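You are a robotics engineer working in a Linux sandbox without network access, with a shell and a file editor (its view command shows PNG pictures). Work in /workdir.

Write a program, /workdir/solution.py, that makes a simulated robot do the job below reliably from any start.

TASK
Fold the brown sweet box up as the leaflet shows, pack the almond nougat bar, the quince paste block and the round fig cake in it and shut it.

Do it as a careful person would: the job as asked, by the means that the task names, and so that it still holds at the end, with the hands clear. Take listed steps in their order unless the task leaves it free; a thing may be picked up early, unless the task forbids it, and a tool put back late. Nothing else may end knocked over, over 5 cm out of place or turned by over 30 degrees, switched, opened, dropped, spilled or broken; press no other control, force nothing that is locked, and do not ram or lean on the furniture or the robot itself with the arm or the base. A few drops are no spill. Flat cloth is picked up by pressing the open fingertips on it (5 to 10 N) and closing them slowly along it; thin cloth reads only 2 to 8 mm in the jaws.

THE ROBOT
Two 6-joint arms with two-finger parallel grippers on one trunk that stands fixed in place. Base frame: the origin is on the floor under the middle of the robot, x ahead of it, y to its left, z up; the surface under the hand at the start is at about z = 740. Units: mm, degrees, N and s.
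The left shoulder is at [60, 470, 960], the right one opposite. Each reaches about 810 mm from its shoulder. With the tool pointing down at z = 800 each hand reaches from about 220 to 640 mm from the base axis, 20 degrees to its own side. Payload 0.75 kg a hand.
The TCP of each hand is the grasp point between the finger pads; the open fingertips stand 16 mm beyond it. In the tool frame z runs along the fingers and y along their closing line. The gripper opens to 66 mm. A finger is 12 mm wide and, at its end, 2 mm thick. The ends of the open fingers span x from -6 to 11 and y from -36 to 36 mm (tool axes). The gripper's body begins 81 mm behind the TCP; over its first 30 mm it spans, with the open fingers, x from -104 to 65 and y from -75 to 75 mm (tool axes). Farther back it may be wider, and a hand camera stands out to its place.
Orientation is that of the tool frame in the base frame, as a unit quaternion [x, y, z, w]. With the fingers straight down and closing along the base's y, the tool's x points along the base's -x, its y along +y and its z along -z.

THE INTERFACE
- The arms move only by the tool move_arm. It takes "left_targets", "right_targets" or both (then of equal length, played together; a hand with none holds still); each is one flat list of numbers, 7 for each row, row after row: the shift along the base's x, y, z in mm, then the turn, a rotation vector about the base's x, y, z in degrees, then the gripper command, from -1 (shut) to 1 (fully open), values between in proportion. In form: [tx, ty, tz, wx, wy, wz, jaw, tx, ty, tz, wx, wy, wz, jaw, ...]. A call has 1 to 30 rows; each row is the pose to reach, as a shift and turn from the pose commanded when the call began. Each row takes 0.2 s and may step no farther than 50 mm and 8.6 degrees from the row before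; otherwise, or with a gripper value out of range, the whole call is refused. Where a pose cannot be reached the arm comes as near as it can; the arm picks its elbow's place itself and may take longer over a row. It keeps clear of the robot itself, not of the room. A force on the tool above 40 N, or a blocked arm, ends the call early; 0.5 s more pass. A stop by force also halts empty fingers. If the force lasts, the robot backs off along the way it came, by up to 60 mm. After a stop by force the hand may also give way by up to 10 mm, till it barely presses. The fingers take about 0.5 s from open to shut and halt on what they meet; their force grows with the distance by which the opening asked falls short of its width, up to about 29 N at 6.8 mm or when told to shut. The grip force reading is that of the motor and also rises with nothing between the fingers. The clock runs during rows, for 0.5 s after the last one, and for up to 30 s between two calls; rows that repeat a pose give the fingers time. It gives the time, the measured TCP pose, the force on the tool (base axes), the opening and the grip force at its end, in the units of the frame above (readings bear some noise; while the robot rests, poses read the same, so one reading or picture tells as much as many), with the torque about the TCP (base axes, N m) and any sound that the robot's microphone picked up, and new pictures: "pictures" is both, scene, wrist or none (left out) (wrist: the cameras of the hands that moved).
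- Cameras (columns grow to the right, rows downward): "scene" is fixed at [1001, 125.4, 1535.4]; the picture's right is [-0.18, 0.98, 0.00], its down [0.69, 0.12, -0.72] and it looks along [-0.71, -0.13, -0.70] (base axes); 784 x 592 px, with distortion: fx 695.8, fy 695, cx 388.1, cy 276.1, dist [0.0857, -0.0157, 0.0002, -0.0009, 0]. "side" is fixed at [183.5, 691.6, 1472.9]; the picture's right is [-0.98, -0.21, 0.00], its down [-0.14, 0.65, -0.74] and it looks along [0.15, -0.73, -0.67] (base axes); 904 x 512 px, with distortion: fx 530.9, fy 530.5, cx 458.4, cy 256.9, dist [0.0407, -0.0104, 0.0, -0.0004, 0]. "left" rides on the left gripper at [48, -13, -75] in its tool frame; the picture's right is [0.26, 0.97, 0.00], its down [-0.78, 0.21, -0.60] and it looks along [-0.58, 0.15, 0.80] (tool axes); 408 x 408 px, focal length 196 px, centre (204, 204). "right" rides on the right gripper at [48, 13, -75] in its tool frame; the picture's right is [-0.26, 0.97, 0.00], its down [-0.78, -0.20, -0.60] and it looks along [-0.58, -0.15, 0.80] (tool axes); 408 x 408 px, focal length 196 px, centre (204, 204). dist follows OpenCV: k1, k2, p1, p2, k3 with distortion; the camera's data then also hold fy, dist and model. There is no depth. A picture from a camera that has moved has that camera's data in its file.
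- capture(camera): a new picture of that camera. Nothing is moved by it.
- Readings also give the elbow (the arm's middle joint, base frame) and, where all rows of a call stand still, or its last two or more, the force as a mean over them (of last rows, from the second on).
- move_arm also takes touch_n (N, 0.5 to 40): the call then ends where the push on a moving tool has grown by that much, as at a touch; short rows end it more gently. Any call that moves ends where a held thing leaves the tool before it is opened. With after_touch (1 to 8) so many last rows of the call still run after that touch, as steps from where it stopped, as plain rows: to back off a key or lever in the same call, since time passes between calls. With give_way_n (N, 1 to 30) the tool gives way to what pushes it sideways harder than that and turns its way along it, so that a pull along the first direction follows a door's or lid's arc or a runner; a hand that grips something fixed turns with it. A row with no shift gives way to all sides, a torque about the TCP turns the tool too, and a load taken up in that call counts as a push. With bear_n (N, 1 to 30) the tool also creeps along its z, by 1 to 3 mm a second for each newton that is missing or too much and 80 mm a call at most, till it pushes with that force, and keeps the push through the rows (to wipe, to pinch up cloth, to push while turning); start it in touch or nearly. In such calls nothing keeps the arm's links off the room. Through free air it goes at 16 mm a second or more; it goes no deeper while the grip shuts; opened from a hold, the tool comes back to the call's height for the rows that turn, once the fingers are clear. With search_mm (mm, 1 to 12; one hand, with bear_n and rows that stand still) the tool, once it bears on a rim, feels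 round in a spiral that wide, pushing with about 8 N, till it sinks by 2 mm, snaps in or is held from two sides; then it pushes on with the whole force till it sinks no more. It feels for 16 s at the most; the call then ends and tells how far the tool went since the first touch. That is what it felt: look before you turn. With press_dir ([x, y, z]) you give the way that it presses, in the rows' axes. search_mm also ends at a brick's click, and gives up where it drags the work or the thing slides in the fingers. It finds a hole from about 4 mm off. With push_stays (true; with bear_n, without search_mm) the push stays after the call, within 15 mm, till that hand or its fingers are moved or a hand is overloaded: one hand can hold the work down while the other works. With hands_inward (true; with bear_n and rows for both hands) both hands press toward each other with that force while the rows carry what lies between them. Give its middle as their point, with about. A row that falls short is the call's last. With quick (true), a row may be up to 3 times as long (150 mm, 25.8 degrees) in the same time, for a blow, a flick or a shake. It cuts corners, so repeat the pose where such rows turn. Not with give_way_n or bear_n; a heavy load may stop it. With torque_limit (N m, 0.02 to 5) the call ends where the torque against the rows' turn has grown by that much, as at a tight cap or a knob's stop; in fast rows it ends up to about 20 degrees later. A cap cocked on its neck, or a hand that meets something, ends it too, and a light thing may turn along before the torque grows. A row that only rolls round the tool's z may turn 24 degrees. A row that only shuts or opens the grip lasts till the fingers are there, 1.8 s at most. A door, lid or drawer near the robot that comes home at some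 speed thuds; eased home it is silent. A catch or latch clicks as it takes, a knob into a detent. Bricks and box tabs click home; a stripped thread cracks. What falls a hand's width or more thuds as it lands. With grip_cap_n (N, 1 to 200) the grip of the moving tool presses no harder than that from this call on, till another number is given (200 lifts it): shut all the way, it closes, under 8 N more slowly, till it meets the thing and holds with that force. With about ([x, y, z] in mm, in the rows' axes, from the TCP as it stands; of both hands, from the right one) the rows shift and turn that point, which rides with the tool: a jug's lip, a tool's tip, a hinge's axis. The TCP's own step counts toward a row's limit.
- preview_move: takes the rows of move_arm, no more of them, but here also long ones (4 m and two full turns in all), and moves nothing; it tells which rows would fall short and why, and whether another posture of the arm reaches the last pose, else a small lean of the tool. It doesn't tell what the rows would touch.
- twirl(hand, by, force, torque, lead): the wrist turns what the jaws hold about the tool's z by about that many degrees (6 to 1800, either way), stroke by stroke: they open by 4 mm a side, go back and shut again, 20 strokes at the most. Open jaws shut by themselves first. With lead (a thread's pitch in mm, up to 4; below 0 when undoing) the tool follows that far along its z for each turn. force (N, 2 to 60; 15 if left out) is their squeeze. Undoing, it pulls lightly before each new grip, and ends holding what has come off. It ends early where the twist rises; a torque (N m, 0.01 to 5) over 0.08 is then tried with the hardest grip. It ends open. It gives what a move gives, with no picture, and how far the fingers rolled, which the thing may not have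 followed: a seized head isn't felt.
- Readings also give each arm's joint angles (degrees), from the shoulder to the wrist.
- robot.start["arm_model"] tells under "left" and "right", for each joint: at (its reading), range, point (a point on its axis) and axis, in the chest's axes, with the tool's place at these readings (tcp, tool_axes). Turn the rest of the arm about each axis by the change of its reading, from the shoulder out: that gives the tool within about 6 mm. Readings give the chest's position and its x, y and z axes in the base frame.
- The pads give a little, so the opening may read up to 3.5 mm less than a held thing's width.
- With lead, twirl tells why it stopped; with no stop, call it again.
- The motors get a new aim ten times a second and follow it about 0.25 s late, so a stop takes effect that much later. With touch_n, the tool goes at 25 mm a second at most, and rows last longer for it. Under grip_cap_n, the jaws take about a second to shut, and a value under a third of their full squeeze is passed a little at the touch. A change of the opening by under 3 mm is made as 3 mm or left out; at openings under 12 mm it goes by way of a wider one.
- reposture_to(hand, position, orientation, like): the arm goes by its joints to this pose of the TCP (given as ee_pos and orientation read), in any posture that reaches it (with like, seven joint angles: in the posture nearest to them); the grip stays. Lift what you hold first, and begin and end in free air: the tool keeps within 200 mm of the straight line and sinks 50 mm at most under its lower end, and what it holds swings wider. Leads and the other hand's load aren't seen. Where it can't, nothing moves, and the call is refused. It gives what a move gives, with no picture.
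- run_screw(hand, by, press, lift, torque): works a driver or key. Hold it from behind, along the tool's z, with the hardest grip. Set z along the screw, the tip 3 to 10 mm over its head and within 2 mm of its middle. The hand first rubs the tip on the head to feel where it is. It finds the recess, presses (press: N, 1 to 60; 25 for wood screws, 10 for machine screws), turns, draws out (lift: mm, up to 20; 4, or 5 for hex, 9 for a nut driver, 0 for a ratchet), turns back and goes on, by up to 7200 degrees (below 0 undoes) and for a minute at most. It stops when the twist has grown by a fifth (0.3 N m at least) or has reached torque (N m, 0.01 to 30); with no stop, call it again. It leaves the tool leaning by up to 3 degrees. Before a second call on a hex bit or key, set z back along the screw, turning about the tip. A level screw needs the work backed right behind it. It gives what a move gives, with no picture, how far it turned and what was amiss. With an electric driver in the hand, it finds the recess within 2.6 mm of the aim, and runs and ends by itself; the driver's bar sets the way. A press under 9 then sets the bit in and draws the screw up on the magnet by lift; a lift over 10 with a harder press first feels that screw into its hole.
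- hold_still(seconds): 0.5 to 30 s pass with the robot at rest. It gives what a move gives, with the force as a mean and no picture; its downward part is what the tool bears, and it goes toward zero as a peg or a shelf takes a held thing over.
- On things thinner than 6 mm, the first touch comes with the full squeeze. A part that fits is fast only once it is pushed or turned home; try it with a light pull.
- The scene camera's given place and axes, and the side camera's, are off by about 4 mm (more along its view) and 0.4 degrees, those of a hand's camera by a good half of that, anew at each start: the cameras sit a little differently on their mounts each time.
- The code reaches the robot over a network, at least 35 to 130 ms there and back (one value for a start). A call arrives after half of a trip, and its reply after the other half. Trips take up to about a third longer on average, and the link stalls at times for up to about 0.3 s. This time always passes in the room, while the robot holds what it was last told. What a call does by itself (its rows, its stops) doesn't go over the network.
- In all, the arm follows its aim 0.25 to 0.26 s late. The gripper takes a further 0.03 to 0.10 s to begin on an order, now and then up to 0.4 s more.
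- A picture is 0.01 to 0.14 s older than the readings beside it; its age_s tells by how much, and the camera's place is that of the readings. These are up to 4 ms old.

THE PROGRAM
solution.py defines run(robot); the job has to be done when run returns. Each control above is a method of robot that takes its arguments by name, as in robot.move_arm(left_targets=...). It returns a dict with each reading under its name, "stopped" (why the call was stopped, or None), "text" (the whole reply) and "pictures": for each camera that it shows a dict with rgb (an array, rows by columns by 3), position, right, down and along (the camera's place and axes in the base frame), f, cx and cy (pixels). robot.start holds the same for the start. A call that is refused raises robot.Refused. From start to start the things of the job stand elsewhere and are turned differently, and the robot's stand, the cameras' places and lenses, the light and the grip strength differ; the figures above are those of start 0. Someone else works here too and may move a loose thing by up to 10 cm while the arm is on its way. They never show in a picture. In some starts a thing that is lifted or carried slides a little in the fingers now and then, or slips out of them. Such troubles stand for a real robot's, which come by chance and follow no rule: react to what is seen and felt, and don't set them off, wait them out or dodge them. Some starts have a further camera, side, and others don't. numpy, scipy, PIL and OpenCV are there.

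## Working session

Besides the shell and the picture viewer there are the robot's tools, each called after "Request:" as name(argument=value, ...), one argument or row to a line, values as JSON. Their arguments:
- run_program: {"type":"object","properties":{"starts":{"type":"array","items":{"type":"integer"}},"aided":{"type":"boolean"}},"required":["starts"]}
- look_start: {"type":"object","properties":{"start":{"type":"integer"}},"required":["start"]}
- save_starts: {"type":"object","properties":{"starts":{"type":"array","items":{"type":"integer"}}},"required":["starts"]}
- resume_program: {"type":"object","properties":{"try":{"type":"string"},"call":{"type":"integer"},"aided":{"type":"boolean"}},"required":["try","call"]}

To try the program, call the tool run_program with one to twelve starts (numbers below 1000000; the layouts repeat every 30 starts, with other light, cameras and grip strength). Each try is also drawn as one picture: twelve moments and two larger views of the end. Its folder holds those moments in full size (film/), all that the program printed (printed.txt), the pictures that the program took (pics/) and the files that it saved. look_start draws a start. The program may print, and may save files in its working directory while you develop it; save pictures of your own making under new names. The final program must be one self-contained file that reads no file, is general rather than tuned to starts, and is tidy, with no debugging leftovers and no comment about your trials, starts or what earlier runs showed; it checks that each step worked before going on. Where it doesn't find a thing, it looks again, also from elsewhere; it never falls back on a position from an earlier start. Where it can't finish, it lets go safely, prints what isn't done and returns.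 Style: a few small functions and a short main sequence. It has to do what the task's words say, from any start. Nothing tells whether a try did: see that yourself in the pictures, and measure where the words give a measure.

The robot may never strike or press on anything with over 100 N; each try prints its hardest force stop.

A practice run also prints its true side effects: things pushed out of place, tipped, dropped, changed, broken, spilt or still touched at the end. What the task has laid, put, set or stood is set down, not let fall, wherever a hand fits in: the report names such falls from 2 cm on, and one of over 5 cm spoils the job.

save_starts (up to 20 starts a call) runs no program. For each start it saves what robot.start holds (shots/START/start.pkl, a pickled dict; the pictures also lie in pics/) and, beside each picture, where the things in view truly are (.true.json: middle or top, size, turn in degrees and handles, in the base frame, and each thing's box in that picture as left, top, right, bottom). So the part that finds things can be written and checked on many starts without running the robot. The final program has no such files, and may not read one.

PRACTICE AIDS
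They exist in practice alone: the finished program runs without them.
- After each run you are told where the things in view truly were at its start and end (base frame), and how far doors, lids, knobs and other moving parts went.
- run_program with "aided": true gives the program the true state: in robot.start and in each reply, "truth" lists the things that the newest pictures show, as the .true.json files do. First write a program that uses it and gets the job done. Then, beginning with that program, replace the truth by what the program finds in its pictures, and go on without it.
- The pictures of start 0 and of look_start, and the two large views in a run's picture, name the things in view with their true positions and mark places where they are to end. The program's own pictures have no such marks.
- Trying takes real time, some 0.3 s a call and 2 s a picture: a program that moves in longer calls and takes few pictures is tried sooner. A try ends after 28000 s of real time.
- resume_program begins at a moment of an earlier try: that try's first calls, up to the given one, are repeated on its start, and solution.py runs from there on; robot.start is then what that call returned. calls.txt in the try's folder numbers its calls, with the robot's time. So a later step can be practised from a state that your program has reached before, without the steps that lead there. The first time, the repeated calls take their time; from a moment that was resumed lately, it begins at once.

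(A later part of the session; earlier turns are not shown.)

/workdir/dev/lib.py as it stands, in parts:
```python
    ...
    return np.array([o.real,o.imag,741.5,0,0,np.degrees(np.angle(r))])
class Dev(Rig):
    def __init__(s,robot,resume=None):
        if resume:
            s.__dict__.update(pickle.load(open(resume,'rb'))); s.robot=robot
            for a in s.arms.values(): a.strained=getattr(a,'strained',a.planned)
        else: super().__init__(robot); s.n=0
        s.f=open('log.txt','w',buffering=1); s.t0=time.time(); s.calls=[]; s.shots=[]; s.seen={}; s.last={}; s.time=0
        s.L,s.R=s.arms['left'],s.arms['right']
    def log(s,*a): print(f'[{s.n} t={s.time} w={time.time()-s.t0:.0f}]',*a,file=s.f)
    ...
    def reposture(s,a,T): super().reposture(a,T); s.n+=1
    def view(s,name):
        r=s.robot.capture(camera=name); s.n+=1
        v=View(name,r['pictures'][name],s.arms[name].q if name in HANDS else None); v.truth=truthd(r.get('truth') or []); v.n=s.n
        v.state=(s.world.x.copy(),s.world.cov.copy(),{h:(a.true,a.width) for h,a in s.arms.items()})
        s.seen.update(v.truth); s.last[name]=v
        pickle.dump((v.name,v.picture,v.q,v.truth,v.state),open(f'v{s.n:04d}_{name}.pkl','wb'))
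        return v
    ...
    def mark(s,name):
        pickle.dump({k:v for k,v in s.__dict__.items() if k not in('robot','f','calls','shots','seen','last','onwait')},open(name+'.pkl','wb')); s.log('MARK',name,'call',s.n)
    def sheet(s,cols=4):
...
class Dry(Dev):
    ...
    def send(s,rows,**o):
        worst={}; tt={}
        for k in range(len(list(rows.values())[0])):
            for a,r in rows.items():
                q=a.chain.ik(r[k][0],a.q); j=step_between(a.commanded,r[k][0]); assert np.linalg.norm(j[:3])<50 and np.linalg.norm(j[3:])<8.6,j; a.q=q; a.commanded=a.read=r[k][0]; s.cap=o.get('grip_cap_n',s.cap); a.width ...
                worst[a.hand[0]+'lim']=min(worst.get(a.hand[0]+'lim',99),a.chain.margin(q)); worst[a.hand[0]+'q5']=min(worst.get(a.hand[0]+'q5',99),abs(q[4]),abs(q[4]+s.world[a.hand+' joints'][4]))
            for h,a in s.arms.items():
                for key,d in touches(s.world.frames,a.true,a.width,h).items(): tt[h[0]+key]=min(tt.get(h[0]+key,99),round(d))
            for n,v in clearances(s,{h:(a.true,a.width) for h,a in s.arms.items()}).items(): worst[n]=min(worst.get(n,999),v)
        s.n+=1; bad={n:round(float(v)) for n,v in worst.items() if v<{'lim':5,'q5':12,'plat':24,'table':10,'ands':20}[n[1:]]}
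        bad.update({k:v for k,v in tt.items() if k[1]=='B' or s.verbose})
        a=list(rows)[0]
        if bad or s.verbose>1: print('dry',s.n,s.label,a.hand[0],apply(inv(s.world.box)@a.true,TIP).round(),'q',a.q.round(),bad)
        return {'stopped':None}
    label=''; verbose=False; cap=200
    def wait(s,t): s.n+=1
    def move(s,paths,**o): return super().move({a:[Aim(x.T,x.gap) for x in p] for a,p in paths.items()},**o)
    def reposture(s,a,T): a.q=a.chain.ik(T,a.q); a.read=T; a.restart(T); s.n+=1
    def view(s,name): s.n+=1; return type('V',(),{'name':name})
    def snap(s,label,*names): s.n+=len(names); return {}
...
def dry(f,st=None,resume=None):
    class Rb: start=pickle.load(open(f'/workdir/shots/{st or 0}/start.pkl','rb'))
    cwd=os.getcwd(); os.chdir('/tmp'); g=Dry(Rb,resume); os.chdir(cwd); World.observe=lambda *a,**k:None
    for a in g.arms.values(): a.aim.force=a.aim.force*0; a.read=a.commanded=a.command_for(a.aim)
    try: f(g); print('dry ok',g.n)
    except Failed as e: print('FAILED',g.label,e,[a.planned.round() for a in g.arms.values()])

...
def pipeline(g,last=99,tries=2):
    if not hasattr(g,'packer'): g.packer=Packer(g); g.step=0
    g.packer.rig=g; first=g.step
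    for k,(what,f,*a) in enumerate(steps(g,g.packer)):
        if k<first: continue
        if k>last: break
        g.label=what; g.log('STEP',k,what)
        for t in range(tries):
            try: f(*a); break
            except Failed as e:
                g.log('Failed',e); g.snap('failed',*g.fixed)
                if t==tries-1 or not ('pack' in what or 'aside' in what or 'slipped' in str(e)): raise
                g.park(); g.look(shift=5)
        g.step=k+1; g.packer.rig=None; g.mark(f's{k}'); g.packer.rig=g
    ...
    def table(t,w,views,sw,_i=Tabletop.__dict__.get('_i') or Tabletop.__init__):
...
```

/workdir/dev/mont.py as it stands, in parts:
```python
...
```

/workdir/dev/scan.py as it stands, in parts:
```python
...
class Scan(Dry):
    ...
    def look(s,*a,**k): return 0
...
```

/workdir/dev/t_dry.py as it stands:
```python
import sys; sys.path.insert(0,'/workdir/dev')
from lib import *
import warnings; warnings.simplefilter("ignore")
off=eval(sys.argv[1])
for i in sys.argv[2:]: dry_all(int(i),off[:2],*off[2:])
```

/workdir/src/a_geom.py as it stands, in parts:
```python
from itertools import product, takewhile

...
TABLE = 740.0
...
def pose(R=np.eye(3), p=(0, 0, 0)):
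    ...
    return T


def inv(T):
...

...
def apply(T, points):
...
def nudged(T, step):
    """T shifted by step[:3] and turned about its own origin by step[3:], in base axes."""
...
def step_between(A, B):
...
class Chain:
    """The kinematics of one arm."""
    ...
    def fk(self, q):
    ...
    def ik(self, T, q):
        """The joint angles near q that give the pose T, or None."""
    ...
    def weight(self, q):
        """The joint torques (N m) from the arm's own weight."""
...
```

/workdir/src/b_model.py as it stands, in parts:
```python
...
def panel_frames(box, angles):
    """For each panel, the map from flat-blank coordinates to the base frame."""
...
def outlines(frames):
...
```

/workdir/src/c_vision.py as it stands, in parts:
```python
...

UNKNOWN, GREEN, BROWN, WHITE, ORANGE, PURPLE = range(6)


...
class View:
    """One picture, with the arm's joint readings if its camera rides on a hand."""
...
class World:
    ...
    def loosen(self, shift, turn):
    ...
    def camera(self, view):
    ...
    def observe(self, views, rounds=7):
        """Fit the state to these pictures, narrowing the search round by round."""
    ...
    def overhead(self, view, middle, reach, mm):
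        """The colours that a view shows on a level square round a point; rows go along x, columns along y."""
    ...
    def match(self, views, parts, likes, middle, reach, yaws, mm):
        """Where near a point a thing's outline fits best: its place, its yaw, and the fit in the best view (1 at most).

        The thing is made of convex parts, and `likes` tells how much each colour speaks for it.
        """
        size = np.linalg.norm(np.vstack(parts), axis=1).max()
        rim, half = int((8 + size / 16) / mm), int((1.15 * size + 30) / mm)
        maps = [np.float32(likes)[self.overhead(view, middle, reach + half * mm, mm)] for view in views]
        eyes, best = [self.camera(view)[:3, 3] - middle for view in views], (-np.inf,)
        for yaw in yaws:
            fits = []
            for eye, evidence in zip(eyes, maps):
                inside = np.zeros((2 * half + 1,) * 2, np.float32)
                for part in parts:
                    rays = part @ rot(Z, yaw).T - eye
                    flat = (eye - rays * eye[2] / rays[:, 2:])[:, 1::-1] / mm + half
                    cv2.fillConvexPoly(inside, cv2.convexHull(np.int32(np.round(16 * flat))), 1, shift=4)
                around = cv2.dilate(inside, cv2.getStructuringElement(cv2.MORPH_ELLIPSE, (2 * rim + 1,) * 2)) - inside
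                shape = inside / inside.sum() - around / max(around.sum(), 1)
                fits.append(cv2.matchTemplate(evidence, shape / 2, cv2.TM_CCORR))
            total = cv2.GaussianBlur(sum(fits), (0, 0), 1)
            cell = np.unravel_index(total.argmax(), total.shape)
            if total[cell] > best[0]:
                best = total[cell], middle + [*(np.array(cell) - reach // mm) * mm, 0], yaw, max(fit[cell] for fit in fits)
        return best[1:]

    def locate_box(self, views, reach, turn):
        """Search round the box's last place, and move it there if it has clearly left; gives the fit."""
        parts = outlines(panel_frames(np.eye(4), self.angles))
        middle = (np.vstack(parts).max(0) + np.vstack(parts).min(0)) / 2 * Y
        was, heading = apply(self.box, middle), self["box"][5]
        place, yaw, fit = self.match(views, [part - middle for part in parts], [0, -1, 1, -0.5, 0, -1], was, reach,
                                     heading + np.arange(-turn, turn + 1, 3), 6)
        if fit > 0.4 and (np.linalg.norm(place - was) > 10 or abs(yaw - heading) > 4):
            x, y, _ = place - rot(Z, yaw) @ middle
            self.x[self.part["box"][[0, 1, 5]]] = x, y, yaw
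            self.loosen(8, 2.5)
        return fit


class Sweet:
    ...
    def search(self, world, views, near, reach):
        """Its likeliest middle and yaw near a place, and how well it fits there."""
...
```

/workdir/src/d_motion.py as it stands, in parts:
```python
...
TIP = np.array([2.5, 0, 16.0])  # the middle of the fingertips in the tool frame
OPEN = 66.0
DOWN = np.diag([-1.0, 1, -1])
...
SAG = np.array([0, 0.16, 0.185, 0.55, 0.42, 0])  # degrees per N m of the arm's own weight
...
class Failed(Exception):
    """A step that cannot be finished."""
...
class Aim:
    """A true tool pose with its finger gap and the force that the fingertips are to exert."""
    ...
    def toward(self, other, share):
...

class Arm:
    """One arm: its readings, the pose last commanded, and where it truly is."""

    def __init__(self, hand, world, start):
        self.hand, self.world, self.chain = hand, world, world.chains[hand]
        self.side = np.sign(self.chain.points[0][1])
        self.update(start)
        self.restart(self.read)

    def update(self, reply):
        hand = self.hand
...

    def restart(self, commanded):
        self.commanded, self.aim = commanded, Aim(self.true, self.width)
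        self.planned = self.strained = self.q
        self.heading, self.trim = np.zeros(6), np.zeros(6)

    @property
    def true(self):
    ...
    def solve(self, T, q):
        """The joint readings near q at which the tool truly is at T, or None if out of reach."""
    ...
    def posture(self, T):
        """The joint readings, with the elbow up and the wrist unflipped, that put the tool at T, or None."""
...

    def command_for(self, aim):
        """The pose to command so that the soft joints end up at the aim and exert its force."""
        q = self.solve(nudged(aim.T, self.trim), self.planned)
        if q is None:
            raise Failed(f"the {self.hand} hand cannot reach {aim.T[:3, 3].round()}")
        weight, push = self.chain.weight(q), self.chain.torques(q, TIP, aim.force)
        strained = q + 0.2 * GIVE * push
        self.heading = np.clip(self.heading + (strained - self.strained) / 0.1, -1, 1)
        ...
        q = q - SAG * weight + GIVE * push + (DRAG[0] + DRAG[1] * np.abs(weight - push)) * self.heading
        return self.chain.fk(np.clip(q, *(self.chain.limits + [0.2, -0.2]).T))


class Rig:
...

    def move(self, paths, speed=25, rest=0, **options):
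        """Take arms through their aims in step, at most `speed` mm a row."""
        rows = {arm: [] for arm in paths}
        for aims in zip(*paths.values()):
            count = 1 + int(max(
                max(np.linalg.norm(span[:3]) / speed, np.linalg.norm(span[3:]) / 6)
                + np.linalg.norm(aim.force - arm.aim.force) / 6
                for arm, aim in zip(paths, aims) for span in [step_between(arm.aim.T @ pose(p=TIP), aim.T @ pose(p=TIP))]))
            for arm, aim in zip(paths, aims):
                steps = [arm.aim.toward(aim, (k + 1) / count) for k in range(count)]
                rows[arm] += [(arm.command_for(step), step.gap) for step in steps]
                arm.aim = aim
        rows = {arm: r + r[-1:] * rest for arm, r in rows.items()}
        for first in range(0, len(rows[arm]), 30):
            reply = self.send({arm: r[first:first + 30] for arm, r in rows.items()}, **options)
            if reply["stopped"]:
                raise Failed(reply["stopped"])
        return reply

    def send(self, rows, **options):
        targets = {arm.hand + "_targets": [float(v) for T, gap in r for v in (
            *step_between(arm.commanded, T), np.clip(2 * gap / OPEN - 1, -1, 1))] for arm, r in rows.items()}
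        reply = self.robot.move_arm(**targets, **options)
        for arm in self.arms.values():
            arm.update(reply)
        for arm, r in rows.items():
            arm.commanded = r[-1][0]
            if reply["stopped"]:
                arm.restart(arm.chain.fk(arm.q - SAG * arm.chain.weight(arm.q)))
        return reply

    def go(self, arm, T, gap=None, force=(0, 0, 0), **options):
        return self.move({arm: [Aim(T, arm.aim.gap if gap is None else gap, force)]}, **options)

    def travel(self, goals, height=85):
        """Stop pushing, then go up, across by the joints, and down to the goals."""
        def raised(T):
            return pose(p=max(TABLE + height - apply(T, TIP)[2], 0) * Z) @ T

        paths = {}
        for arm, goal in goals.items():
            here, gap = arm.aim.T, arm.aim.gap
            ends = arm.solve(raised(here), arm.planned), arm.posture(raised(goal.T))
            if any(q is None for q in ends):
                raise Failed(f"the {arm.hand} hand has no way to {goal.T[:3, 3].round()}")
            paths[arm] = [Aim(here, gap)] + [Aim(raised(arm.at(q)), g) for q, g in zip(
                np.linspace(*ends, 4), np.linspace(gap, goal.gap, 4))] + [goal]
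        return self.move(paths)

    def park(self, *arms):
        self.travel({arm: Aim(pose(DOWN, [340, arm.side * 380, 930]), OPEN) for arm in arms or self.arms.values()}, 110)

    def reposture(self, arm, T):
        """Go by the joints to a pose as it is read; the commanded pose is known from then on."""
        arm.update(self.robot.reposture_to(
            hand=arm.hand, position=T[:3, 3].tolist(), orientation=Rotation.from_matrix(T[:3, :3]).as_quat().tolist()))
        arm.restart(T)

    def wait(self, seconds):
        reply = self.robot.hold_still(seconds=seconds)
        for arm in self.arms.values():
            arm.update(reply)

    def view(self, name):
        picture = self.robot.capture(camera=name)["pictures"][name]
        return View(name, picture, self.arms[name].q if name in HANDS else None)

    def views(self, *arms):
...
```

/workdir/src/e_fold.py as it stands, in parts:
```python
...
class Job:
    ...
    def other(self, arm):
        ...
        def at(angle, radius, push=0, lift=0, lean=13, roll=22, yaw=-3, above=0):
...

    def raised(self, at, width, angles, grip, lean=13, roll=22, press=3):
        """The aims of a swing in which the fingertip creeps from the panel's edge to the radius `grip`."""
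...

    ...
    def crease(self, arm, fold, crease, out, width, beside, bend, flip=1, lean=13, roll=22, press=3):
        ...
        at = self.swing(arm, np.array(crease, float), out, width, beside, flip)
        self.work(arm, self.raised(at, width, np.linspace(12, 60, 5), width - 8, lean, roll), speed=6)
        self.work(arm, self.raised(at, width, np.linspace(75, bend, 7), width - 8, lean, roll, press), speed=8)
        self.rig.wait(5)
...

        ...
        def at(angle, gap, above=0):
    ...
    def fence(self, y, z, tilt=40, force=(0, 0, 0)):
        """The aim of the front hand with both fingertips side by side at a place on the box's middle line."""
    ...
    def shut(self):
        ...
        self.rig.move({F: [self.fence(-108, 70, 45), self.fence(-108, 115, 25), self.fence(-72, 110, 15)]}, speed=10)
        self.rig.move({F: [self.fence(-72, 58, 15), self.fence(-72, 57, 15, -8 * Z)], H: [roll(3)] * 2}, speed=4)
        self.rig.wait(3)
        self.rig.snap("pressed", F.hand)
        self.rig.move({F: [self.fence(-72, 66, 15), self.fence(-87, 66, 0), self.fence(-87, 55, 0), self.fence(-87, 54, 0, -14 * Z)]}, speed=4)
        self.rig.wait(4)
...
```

```bash
cd /workdir && grep -E "^\[(6[89]|7[0-9]|80) " runs/044_start17/log.txt | cut -c1-200; sed -n 68,76p runs/044_start17/calls.txt | cut -c1-200; ls runs/044_start17 | grep -v "^v0\|^s[0-9]"; python - <<'E'
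import sys; sys.path.insert(0,'/workdir/dev')
from lib import *
C=pickle.load(open('runs/044_start0/calls.pkl','rb'))
st=pickle.load(open('shots/0/start.pkl','rb')); ch=Chain(st,'right')
for i,c in enumerate(C):
    if c[0]=='right' and len(c[1])==19 and abs(c[4][2,3]-760)<15 and c[4][0,3]<330:
        q=[x for x in C[:i] if x[0]=='right'][-1][2]
        for T in c[1]:
            q2=ch.ik(T,q); print(T[:3,3].round(),q2); q=q2 if q2 is not None else q
        print(c[2]); break
s=pickle.load(open('runs/044_start0/s5.pkl','rb')); print(s['world']['right joints'],s['world']['left joints'])
E
```

```text
[68 t=91.7 w=94]   r 19 tip [222.8 -95.3  68.9] miss [-3.3  2.1 -5.3] w 65.9 0.1 F [-6.7 -2.2  0.3]  
[69 t=91.7 w=95] FIND paste ['right'] [ 645. -253.] 45.0 0.87 err [ -5.   0.   1. 751.   0.]
[70 t=94.2 w=97]   r 7 tip [220.8 -96.1  33.4] miss [-3.2  1.6 -0.8] w 65.9 0.0 F [-3.7 -0.9  1.3]  
[71 t=95.6 w=98]   r 4 tip [218.4 -96.2   0. ] miss [-5.7  1.6 -4.1] w 65.9 0.1 F [-5.8 -1.6  2. ]  
[72 t=102.2 w=102]   r 10 tip [220.  -97.2  -1.5] miss [-4.   0.6 -5.6] w 0.1 0.0 F [-4.8 -1.3  0.2]  
[73 t=104.0 w=104]   r 4 tip [220.  -96.7  -1.3] miss [-4.   1.  -5.4] w 65.7 0.0 F [-2.  -0.6  1.1]  
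[74 t=106.7 w=106]   r 9 tip [222.7 -96.6  71.4] miss [-1.3  1.1 -2.8] w 65.7 0.1 F [-5.6 -1.1  0.6]  
[75 t=106.7 w=106] FIND paste ['right'] [ 671. -212.] 42.5 0.74 err [ -7.   -3.   -2.5 751.    0. ]
[76 t=109.0 w=108]   r 6 tip [244.  -52.7  75.5] miss [-0.9 -0.6  0.6] w 65.7 0.0 F [ 0.8 -0.6  1.1]  
[77 t=109.0 w=109] FIND paste ['right'] [ 674. -208.] 47.5 0.67 err [ -4.    1.    2.5 751.    0. ]
[78 t=111.5 w=111]   r 7 tip [246.1 -50.   32.9] miss [-0.9 -2.5 -1.9] w 65.7 0.2 F [-1.2  0.7  1.4]  
[79 t=112.9 w=112]   r 4 tip [251.5 -47.8  10.1] miss [ 4.5 -0.2  5.2] w 65.7 0.1 F [-0.8  0.1  1. ]  
[80 t=116.9 w=115]   r 10 tip [249.2 -48.    6.4] miss [ 2.2 -0.4  1.6] w 47.7 3.9 F [-2.8  0.1  1.2]  
68 91.7 s move_arm
69 91.7 s capture
70 94.2 s move_arm
71 95.6 s move_arm
72 102.2 s move_arm
73 104.0 s move_arm
74 106.7 s move_arm
75 106.8 s capture
76 109.0 s move_arm
calls.pkl
calls.txt
film
film.png
log.txt
pics
printed.txt
sheet.png
solution.py
[297. -68. 775.] [ 61.4  36.9  92.6  -6.3  48.6 -15.4]
[297. -68. 771.] [ 61.5  37.3  92.6  -6.4  48.2 -15.3]
[298. -68. 767.] [ 61.5  37.8  92.6  -6.4  47.7 -15.2]
[301. -68. 766.] [ 61.1  38.1  92.1  -6.4  47.9 -15.6]
[309. -68. 768.] [ 60.3  38.3  91.3  -6.5  48.  -16.1]
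[314. -68. 769.] [ 59.8  38.4  90.8  -6.7  48.1 -16.4]
[320. -68. 770.] [ 59.3  38.6  90.4  -6.8  48.1 -16.6]
[328. -68. 772.] [ 58.5  38.5  90.   -7.2  47.7 -16.7]
[336. -69. 775.] [ 57.7  38.5  89.6  -7.6  47.4 -16.7]
[334. -73. 782.] [ 56.7  34.5  95.9  -5.1  39.6 -18.9]
[335. -75. 784.] [ 55.6  32.3 100.8  -2.   32.1 -22. ]
[336. -77. 785.] [ 54.4  30.6 105.3   2.9  24.6 -27.1]
[338. -80. 786.] [ 53.1  29.2 109.4  11.4  17.4 -36. ]
[342. -84. 787.] [ 51.7  28.3 113.3  28.3  10.9 -53.5]
[345. -93. 785.] [ 50.2  27.8 116.8  62.2   7.3 -88.2]
[347. -87. 781.] [ 49.8  29.2 115.2  65.5   8.6 -96.3]
[347. -85. 781.] [  49.5   29.5  114.7   67.6    9.8 -103.3]
[348. -83. 781.] [  49.1   29.8  114.2   68.9   11.1 -109.3]
[348. -80. 782.] [  48.7   30.   113.6   69.4   12.4 -114.6]
[ 53.7  29.8 115.5  40.6   9.8 -66.3]
[ 0.9  0.7 -0.6 -3.4  1.4 -1.7] [ 1.5  0.2 -0.2 -3.4 -1.3 -1.1]
```

```bash
cd /workdir && cp -r src /tmp/src_c6a && python - <<'E'
p='src/d_motion.py'; s=open(p).read()
def rep(a,b,cnt=1):
    global s
    assert s.count(a)>=1,a
    s=s.replace(a,b)
rep('''        self.update(start)
        self.restart(self.read)
''','''        self.update(start)
        self.restart(self.q)
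''')
rep('''    def restart(self, commanded):
        self.commanded, self.aim = commanded, Aim(self.true, self.width)
        self.planned = self.strained = self.q
        self.heading, self.trim = np.zeros(6), np.zeros(6)
''','''    def restart(self, order):
        """Plan afresh from where the hand is, with these joint angles as the standing order."""
        self.order, self.aim = order, Aim(self.true, self.width)
        self.planned, self.strained, self.heading = self.q, self.q, np.zeros(6)
''')
rep('''"""One arm: its readings, the pose last commanded, and where it truly is."""''','''"""One arm: its readings, its standing order, and where it truly is."""''')
rep('''    def command_for(self, aim):
        """The pose to command so that the soft joints end up at the aim and exert its force."""
        q = self.solve(nudged(aim.T, self.trim), self.planned)''','''    def order_for(self, aim):
        """The joint angles to order so that the soft joints end up at the aim and exert its force."""
        q = self.solve(aim.T, self.planned)''')
rep('''        return self.chain.fk(np.clip(q, *(self.chain.limits + [0.2, -0.2]).T))
''','''        return np.clip(q, *(self.chain.limits + [0.2, -0.2]).T)

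    def stride(self, q, then):
        """How many rows a step between two orders fills."""
        shift, turn = np.linalg.norm(step_between(self.chain.fk(q), self.chain.fk(then)).reshape(2, 3), axis=1)
        return max(shift / 45, turn / 7.5, np.abs(then - q).max() / 12)
''')
a=s.index('    def move(self, paths'); b=s.index('    def go(self')
s=s[:a]+'''    def move(self, paths, speed=25, rest=0, **options):
        """Take arms through their aims in step, at most `speed` mm a row; gives the replies' text."""
        rows = {arm: [(arm.order, arm.aim.gap)] for arm in paths}
        for aims in zip(*paths.values()):
            count = 1 + int(max(arm.aim.rows_to(aim, speed) for arm, aim in zip(paths, aims)))
            for share in np.arange(1, count + 1) / count:
                steps = {arm: arm.aim.toward(aim, share) for arm, aim in zip(paths, aims)}
                spans = {arm: (rows[arm][-1][0], arm.order_for(step)) for arm, step in steps.items()}
                parts = 1 + int(max(arm.stride(*span) for arm, span in spans.items()))
                for arm, span in spans.items():
                    rows[arm] += [(q, steps[arm].gap) for q in np.linspace(*span, parts + 1)[1:]]
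            for arm, aim in zip(paths, aims):
                arm.aim = aim
        rows = {arm: r[1:] + r[-1:] * rest for arm, r in rows.items()}
        return "".join(self.send({arm: r[first:first + 30] for arm, r in rows.items()}, **options)
                       for first in range(0, max(map(len, rows.values())), 30))

    def send(self, rows, **options):
        targets = {arm.hand + "_targets": [float(v) for q, gap in r for v in (
            *step_between(arm.chain.fk(arm.order), arm.chain.fk(q)), np.clip(2 * gap / OPEN - 1, -1, 1))]
            for arm, r in rows.items()}
        reply = self.note(self.robot.move_arm(**targets, **options))
        trouble = reply["stopped"] or ("out of reach" in reply["text"] and "a pose was out of reach")
        for arm, r in rows.items():
            arm.order = r[-1][0]
            if trouble:
                arm.restart(arm.q - SAG * arm.chain.weight(arm.q))
        if trouble:
            raise Failed(trouble)
        return reply["text"]

    def note(self, reply):
        for arm in self.arms.values():
            arm.update(reply)
        return reply

'''+s[b:]
rep('''

class Arm:''','''
    def rows_to(self, other, speed):
        shift, turn = np.linalg.norm(step_between(self.T @ pose(p=TIP), other.T @ pose(p=TIP)).reshape(2, 3), axis=1)
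        return max(shift / speed, turn / 6) + np.linalg.norm(other.force - self.force) / 6


def raised(T, height):
    """A tool pose lifted so that the fingertips are at least so high over the table."""
    return pose(p=max(TABLE + height - apply(T, TIP)[2], 0) * Z) @ T


class Arm:''')
a=s.index('    def travel(self'); b=s.index('    def view(self')
s=s[:a]+'''    def travel(self, goals, height=85):
        """Stop pushing, then go up, across by the joints, and down to the goals."""
        paths = {}
        for arm, goal in goals.items():
            here, gap = arm.aim.T, arm.aim.gap
            ends = arm.solve(raised(here, height), arm.planned), arm.posture(raised(goal.T, height))
            if any(q is None for q in ends):
                raise Failed(f"the {arm.hand} hand has no way to {goal.T[:3, 3].round()}")
            paths[arm] = [Aim(here, gap)] + [Aim(raised(arm.at(q), height), g) for q, g in zip(
                np.linspace(*ends, 4), np.linspace(gap, goal.gap, 4))] + [goal]
        return self.move(paths)

    def park(self, *arms):
        self.travel({arm: Aim(arm.home, OPEN) for arm in arms or self.arms.values()}, 110)

    def withdraw(self):
        """Let go, rise clear, and go home by the joints, after which the standing orders are known for sure."""
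        for arm in sorted(self.arms.values(), key=lambda arm: -arm.true[2, 3]):
            arm.restart(arm.order)
            for T in (arm.true, raised(arm.true, 150)):
                with suppress(Failed, self.robot.Refused):
                    self.go(arm, T, min(arm.width + 15, OPEN), rest=2, grip_cap_n=200)
        for arm in self.arms.values():
            q = arm.chain.ik(arm.home, arm.posture(arm.home))
            with suppress(self.robot.Refused):
                self.note(self.robot.reposture_to(hand=arm.hand, position=arm.home[:3, 3].tolist(),
                                                  orientation=[0, 1, 0, 0], like=np.insert(q, 2, 0).tolist()))
                arm.restart(q)

    def wait(self, seconds):
        self.note(self.robot.hold_still(seconds=seconds))

'''+s[b:]
rep('''        self.update(start)
        self.restart(self.q)''','''        self.home = pose(DOWN, [340, self.side * 380, 930])
        self.update(start)
        self.restart(self.q)''')
rep('''        for arm in self.arms.values():
            self.reposture(arm, pose(DOWN, [330, arm.side * 380, 980]))
''','''        self.withdraw()
''')
open(p,'w').write(s)

p='src/a_geom.py'; s=open(p).read()
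rep('from itertools import','from contextlib import suppress\nfrom itertools import')
open(p,'w').write(s)
p='src/e_fold.py'; s=open(p).read()
rep('def raised(self, at','def arc(self, at'); rep('self.raised(at','self.arc(at')
rep('self.fence(-72, 57, 15, -8 * Z)','self.fence(-72, 57, 15, -5 * Z)')
rep('self.fence(-87, 54, 0, -14 * Z)','self.fence(-87, 54, 0, -18 * Z)')
open(p,'w').write(s)

p='dev/lib.py'; s=open(p).read()
a=s.index('class Dev(Rig):'); b=s.index('    def view(s,name):\n        r=s.robot')
s=s[:a]+'''class Counted:
    def __init__(s,robot,g): s._r,s._g=robot,g; s.start=robot.start; s.Refused=getattr(robot,'Refused',KeyboardInterrupt)
    def __getattr__(s,k):
        f=getattr(s._r,k)
        def call(*a,**kw):
            g=s._g
            try: r=f(*a,**kw)
            except s.Refused as e: g.log('Refused Fail',k,e); raise
            g.n+=1; g.time=r.get('time_s',g.time); g.reply=r
            return r
        return call
class Dev(Rig):
    def __init__(s,robot,resume=None):
        if resume: s.__dict__.update(pickle.load(open(resume,'rb')))
        else: super().__init__(robot); s.n=0
        s.robot=Counted(robot,s)
        s.f=open('log.txt','w',buffering=1); s.t0=time.time(); s.calls=[]; s.shots=[]; s.seen={}; s.last={}; s.time=0
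        s.L,s.R=s.arms['left'],s.arms['right']
    def log(s,*a): print(f'[{s.n} t={s.time} w={time.time()-s.t0:.0f}]',*a,file=s.f)
    def send(s,rows,**o):
        n=s.n
        try: return super().send(rows,**o)
        finally:
          r=s.reply if s.n>n else None
          for i,a in enumerate(rows if r else []):
            s.calls.append((a.hand,[x[0] for x in rows[a]],a.q,a.planned,a.read,np.r_[a.force,r[a.hand+'_ft_torque']],s.n))
            s.log(' ',a.hand[0],len(rows[a]),'tip',apply(inv(s.world.box)@a.true,TIP),'miss',step_between(inv(s.world.box)@a.aim.T@pose(p=TIP),inv(s.world.box)@a.true@pose(p=TIP))[:3],'w',a.width,r[a.hand+'_finger_force'],'F',a.force,'q5',round(min(x[0][4] for x in rows[a])),*([r['stopped'] or '',[l for l in r['text'].split('\\n') if 'sound' in l.lower() or 'reach' in l or 'heard' in l or 'short' in l] or ''] if i==0 else []))
'''+s[b:]
rep("r=s.robot.capture(camera=name); s.n+=1","r=s.robot.capture(camera=name)")
rep("'last','onwait')","'last','reply')")
rep("q=a.chain.ik(r[k][0],a.q); j=step_between(a.commanded,r[k][0]);","q=r[k][0]; j=step_between(a.chain.fk(a.order),a.chain.fk(q));")
rep("a.q=q; a.commanded=a.read=r[k][0];","a.q=a.order=q; a.read=a.chain.fk(q);")
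rep("""        return {'stopped':None}
    label=""","""        return 'heard: click, click'
    label=""")
rep("    def reposture(s,a,T): a.q=a.chain.ik(T,a.q); a.read=T; a.restart(T); s.n+=1\n","""    def withdraw(s):
        for a in s.arms.values(): a.q=a.posture(a.home); a.read=a.home; a.restart(a.q)
""")
rep("a.read=a.commanded=a.command_for(a.aim)","a.order=a.order_for(a.aim); a.read=a.chain.fk(a.order)")
rep("g.park(); g.look(shift=5)","g.withdraw(); g.look(shift=5)")
open(p,'w').write(s)
E
python dev/t_dry.py 0,0 19 | cut -c1-200; cat dev/scan.py
```

```text
== 19 edge 210.0 226.0;  fig [399. 275.]->[520. 380.];dry 235 folding the near wing r [88. 64. 33.] q [ 39.  39.  91.  36.  30. 112.] {'rB:top': 5, 'rB:inner': 5}
dry ok 353
import sys; sys.path.insert(0,'/workdir/dev')
from lib import *
import warnings; warnings.simplefilter('ignore')
FP=np.vstack(gripper_pts(66,'right',2))
class Scan(Dry):
    def move(s,paths,**o):
        for a,aims in paths.items():
            for aim in aims:
                n=1+int(np.abs(step_between(a.aim.T,aim.T)*[1,1,1,5,5,5]).max()/50)
                for k in range(n):
                    T=a.aim.toward(aim,(k+1)/n).T; q=a.solve(T,a.planned)
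                    if q is None: raise Failed('reach')
                    a.planned=a.q=q; A=apply(T,FP); qq=q+GIVE*a.chain.torques(q,TIP,aim.force)
                    s.w=np.minimum(s.w,[abs(q[4]),min(a.chain.margin(q),a.chain.margin(qq)+3),np.hypot(np.maximum(A[:,0]-185,0),np.maximum(np.maximum(A[:,2]-833,785-A[:,2]),0)).min()])
                a.aim=aim; a.read=aim.T
        return {'stopped':None,'text':'click'}
    def look(s,*a,**k): return 0
class Rb: start=pickle.load(open('/workdir/shots/19/start.pkl','rb'))
os.chdir('/tmp')
def scan(name,f,xs,ys,yaw=0):
    print(name,'yaw',yaw,'q5/lim/plat  y=',list(ys))
    for x in xs:
        row=[]
        for y in ys:
            g=Scan(Rb); g.world.x[:6]=x,y,741.5,0,0,yaw
            for a in g.arms.values(): g.reposture(a,pose(DOWN,[340,a.side*380,930]))
            g.w=np.array([99,99,99.]); j=Job(g,type('T',(),{'edge':lambda s,y:0})()); j.place=lambda *a:None
            try: f(j); row.append('%2d/%2d/%2d'%tuple(g.w))
            except Failed: row.append('   --   ')
        print(x,'  '.join(row))
if __name__=='__main__': exec(sys.argv[1])
```

```bash
cd /workdir && python - <<'E'
p='src/c_vision.py'; s=open(p).read()
def rep(a,b):
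    global s
    assert s.count(a)>=1,a
    s=s.replace(a,b)
rep('''                inside = np.zeros((2 * half + 1,) * 2, np.float32)
                for part in parts:
                    rays = part @ rot(Z, yaw).T - eye
                    flat = (eye - rays * eye[2] / rays[:, 2:])[:, 1::-1] / mm + half
                    cv2.fillConvexPoly(inside, cv2.convexHull(np.int32(np.round(16 * flat))), 1, shift=4)
''','''                inside = shadow([part @ rot(Z, yaw).T for part in parts], eye, half, mm)
''')
rep('''UNKNOWN, GREEN, BROWN, WHITE, ORANGE, PURPLE = range(6)
''','''def shadow(parts, eye, half, mm):
    """A map of the level plane round the origin, marking what convex parts hide of it from an eye."""
    hidden = np.zeros((2 * half + 1,) * 2, np.float32)
    for part in parts:
        rays = part - eye
        flat = (eye - rays * eye[2] / np.minimum(rays[:, 2:], -10))[:, 1::-1] / mm + half
        cv2.fillConvexPoly(hidden, cv2.convexHull(np.int32(np.round(16 * flat))), 1, shift=4)
    return hidden


UNKNOWN, GREEN, BROWN, WHITE, ORANGE, PURPLE = range(6)
CARD_LIKES = np.float32([0, -1, 1, -0.5, 0, -1])
''')
rep("[0, -1, 1, -0.5, 0, -1], was","CARD_LIKES, was")
rep('''    def locate_box(self''','''    def support(self, views, guesses):
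        """For each guess at some folds' angles, the area in square centimetres that speaks for its outline."""
        middle, total = apply(self.box, 80 * Y), np.zeros(len(guesses))
        shapes = [[part - middle for part in outlines(panel_frames(self.box, self.angles | guess))] for guess in guesses]
        for view in views:
            evidence, eye = CARD_LIKES[self.overhead(view, middle, 500, 2)], self.camera(view)[:3, 3] - middle
            total += [(evidence * shadow(parts, eye, 250, 2)).sum() / 25 for parts in shapes]
        return total

    def locate_box(self''')
open(p,'w').write(s)
E
cat >> dev/lib.py <<'E'
def load_views(run,ns):
    out=[]
    for n in ns:
        f=glob.glob(f'/workdir/runs/{run}/v{n:04d}_*.pkl')
        if f:
            name,pic,q,truth,state=pickle.load(open(f[0],'rb')); v=View(name,pic,q); v.truth,v.state,v.n=truth,state,n; out.append(v)
    return out
def load_world(run,v):
    st=int(run.split('start')[1]); start=pickle.load(open(f'/workdir/shots/{st if st<70 else st%30}/start.pkl','rb'))
    w=pickle.load(open(f'/workdir/runs/{run}/s0.pkl','rb'))['world']; w.x,w.cov=v.state[0].copy(),v.state[1].copy(); return w
E
cat > dev/t_scan.py <<'E'
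import sys,re; sys.path.insert(0,'/workdir/dev')
from lib import *
for run in sys.argv[1:]:
    L=open(f'/workdir/runs/{run}/log.txt').read()
    for k,folds in((6,['sideR']),(7,['sideL']),(8,['earFR','earFL']),(9,['earBR','earBL']),(13,['wingR']),(14,['wingL']),(15,['flap'])):
        m=re.search(rf'\[(\d+) .*STEP {k} ',L)
        if not m: continue
        n=int(m[1]); V=load_views(run,range(n-2,n+1)); w=load_world(run,V[0]); T={}
        for v in V: T.update(v.truth)
        w.loosen(2,.7); w.observe(V)
        for f in folds:
          for VV in (V,[v for v in V if v.name!='side']):
            A=np.arange(-20,131,10); t=time.time(); S=w.support(VV,[{f:a} for a in A])
            print(run[-2:],f,'true',T.get(f,{}).get('now'),'best',A[S.argmax()],' '.join(f'{x:.0f}' for x in S.max()-S),f'{time.time()-t:.1f}s')
E
python dev/t_scan.py 044_start0 044_start17
```

```text
t0 sideR true 87.7 best 90 262 289 306 313 305 282 242 192 146 93 30 0 40 72 87 93 0.1s
t0 sideR true 87.7 best 90 223 230 232 226 211 186 150 109 79 46 9 0 9 12 16 20 0.0s
t0 sideL true 0.0 best 0 63 28 0 12 33 58 83 104 124 140 162 166 194 224 253 282 0.0s
t0 sideL true 0.0 best 0 62 28 0 14 34 52 68 81 89 92 101 92 119 149 178 207 0.0s
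t0 earFR true 76.7 best 80 25 26 27 27 23 16 10 4 1 0 0 0 1 2 2 3 0.0s
t0 earFR true 76.7 best 70 19 19 20 18 15 11 6 2 0 0 0 0 0 0 0 0 0.0s
t0 earFL true 0.0 best 0 6 3 0 0 1 2 4 8 11 14 17 19 21 23 23 23 0.0s
t0 earFL true 0.0 best 0 6 3 0 0 1 2 4 8 11 14 17 19 21 23 23 23 0.0s
t0 earBR true 85.3 best 80 70 66 59 49 39 33 26 19 12 5 0 3 5 5 5 5 0.0s
t0 earBR true 85.3 best 80 49 49 48 44 39 33 26 19 12 5 0 3 5 5 5 5 0.0s
t0 earBL true 0.7 best -20 0 2 3 4 5 8 12 15 18 20 22 24 24 24 24 24 0.0s
t0 earBL true 0.7 best 0 5 2 0 1 2 5 9 13 15 17 20 21 21 21 21 21 0.0s
17 sideR true 87.7 best 90 284 292 296 292 278 250 208 177 138 90 34 0 35 68 96 111 0.0s
17 sideR true 87.7 best 90 102 121 144 166 183 189 184 164 132 88 34 0 33 62 87 100 0.0s
17 sideL true 88.4 best 80 262 236 202 166 144 120 88 56 31 11 0 2 34 70 109 149 0.1s
17 sideL true 88.4 best 90 148 153 151 144 130 107 78 48 25 8 1 0 1 1 2 3 0.0s
17 earFR true 79.7 best 80 53 53 49 44 38 30 22 14 7 1 0 6 9 10 11 12 0.0s
17 earFR true 79.7 best 80 50 52 50 44 38 30 22 14 7 1 0 6 9 10 11 12 0.0s
17 earFL true 78.0 best 80 31 30 29 25 22 17 12 7 4 0 0 0 0 0 0 0 0.0s
17 earFL true 78.0 best 20 10 6 2 0 0 0 0 0 0 0 0 0 0 0 0 0 0.0s
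17 earBR true 85.5 best 80 46 45 45 41 36 29 23 16 10 4 0 3 6 6 6 6 0.0s
17 earBR true 85.5 best 80 41 44 45 41 36 29 23 16 10 4 0 3 6 6 6 6 0.0s
17 earBL true 84.1 best 80 15 17 18 19 17 14 11 8 5 1 0 3 7 11 13 13 0.0s
17 earBL true 84.1 best 10 6 3 0 0 0 0 0 0 0 0 0 0 0 0 0 0 0.0s
17 wingR true 93.1 best 90 123 128 128 122 111 95 73 58 44 28 12 0 0 4 4 4 0.0s
17 wingR true 93.1 best 90 46 57 66 71 73 72 67 58 44 28 12 0 0 4 4 4 0.0s
17 wingL true 91.2 best 90 135 122 105 89 84 78 67 60 51 36 14 0 7 21 35 49 0.0s
17 wingL true 91.2 best 90 96 96 93 87 76 63 47 38 30 19 4 0 0 0 0 0 0.0s
17 flap true 66.2 best 60 56 61 63 60 54 44 33 18 0 15 49 66 78 87 87 86 0.0s
17 flap true 66.2 best 60 43 45 44 39 32 24 18 9 0 13 34 38 37 36 36 36 0.0s
```

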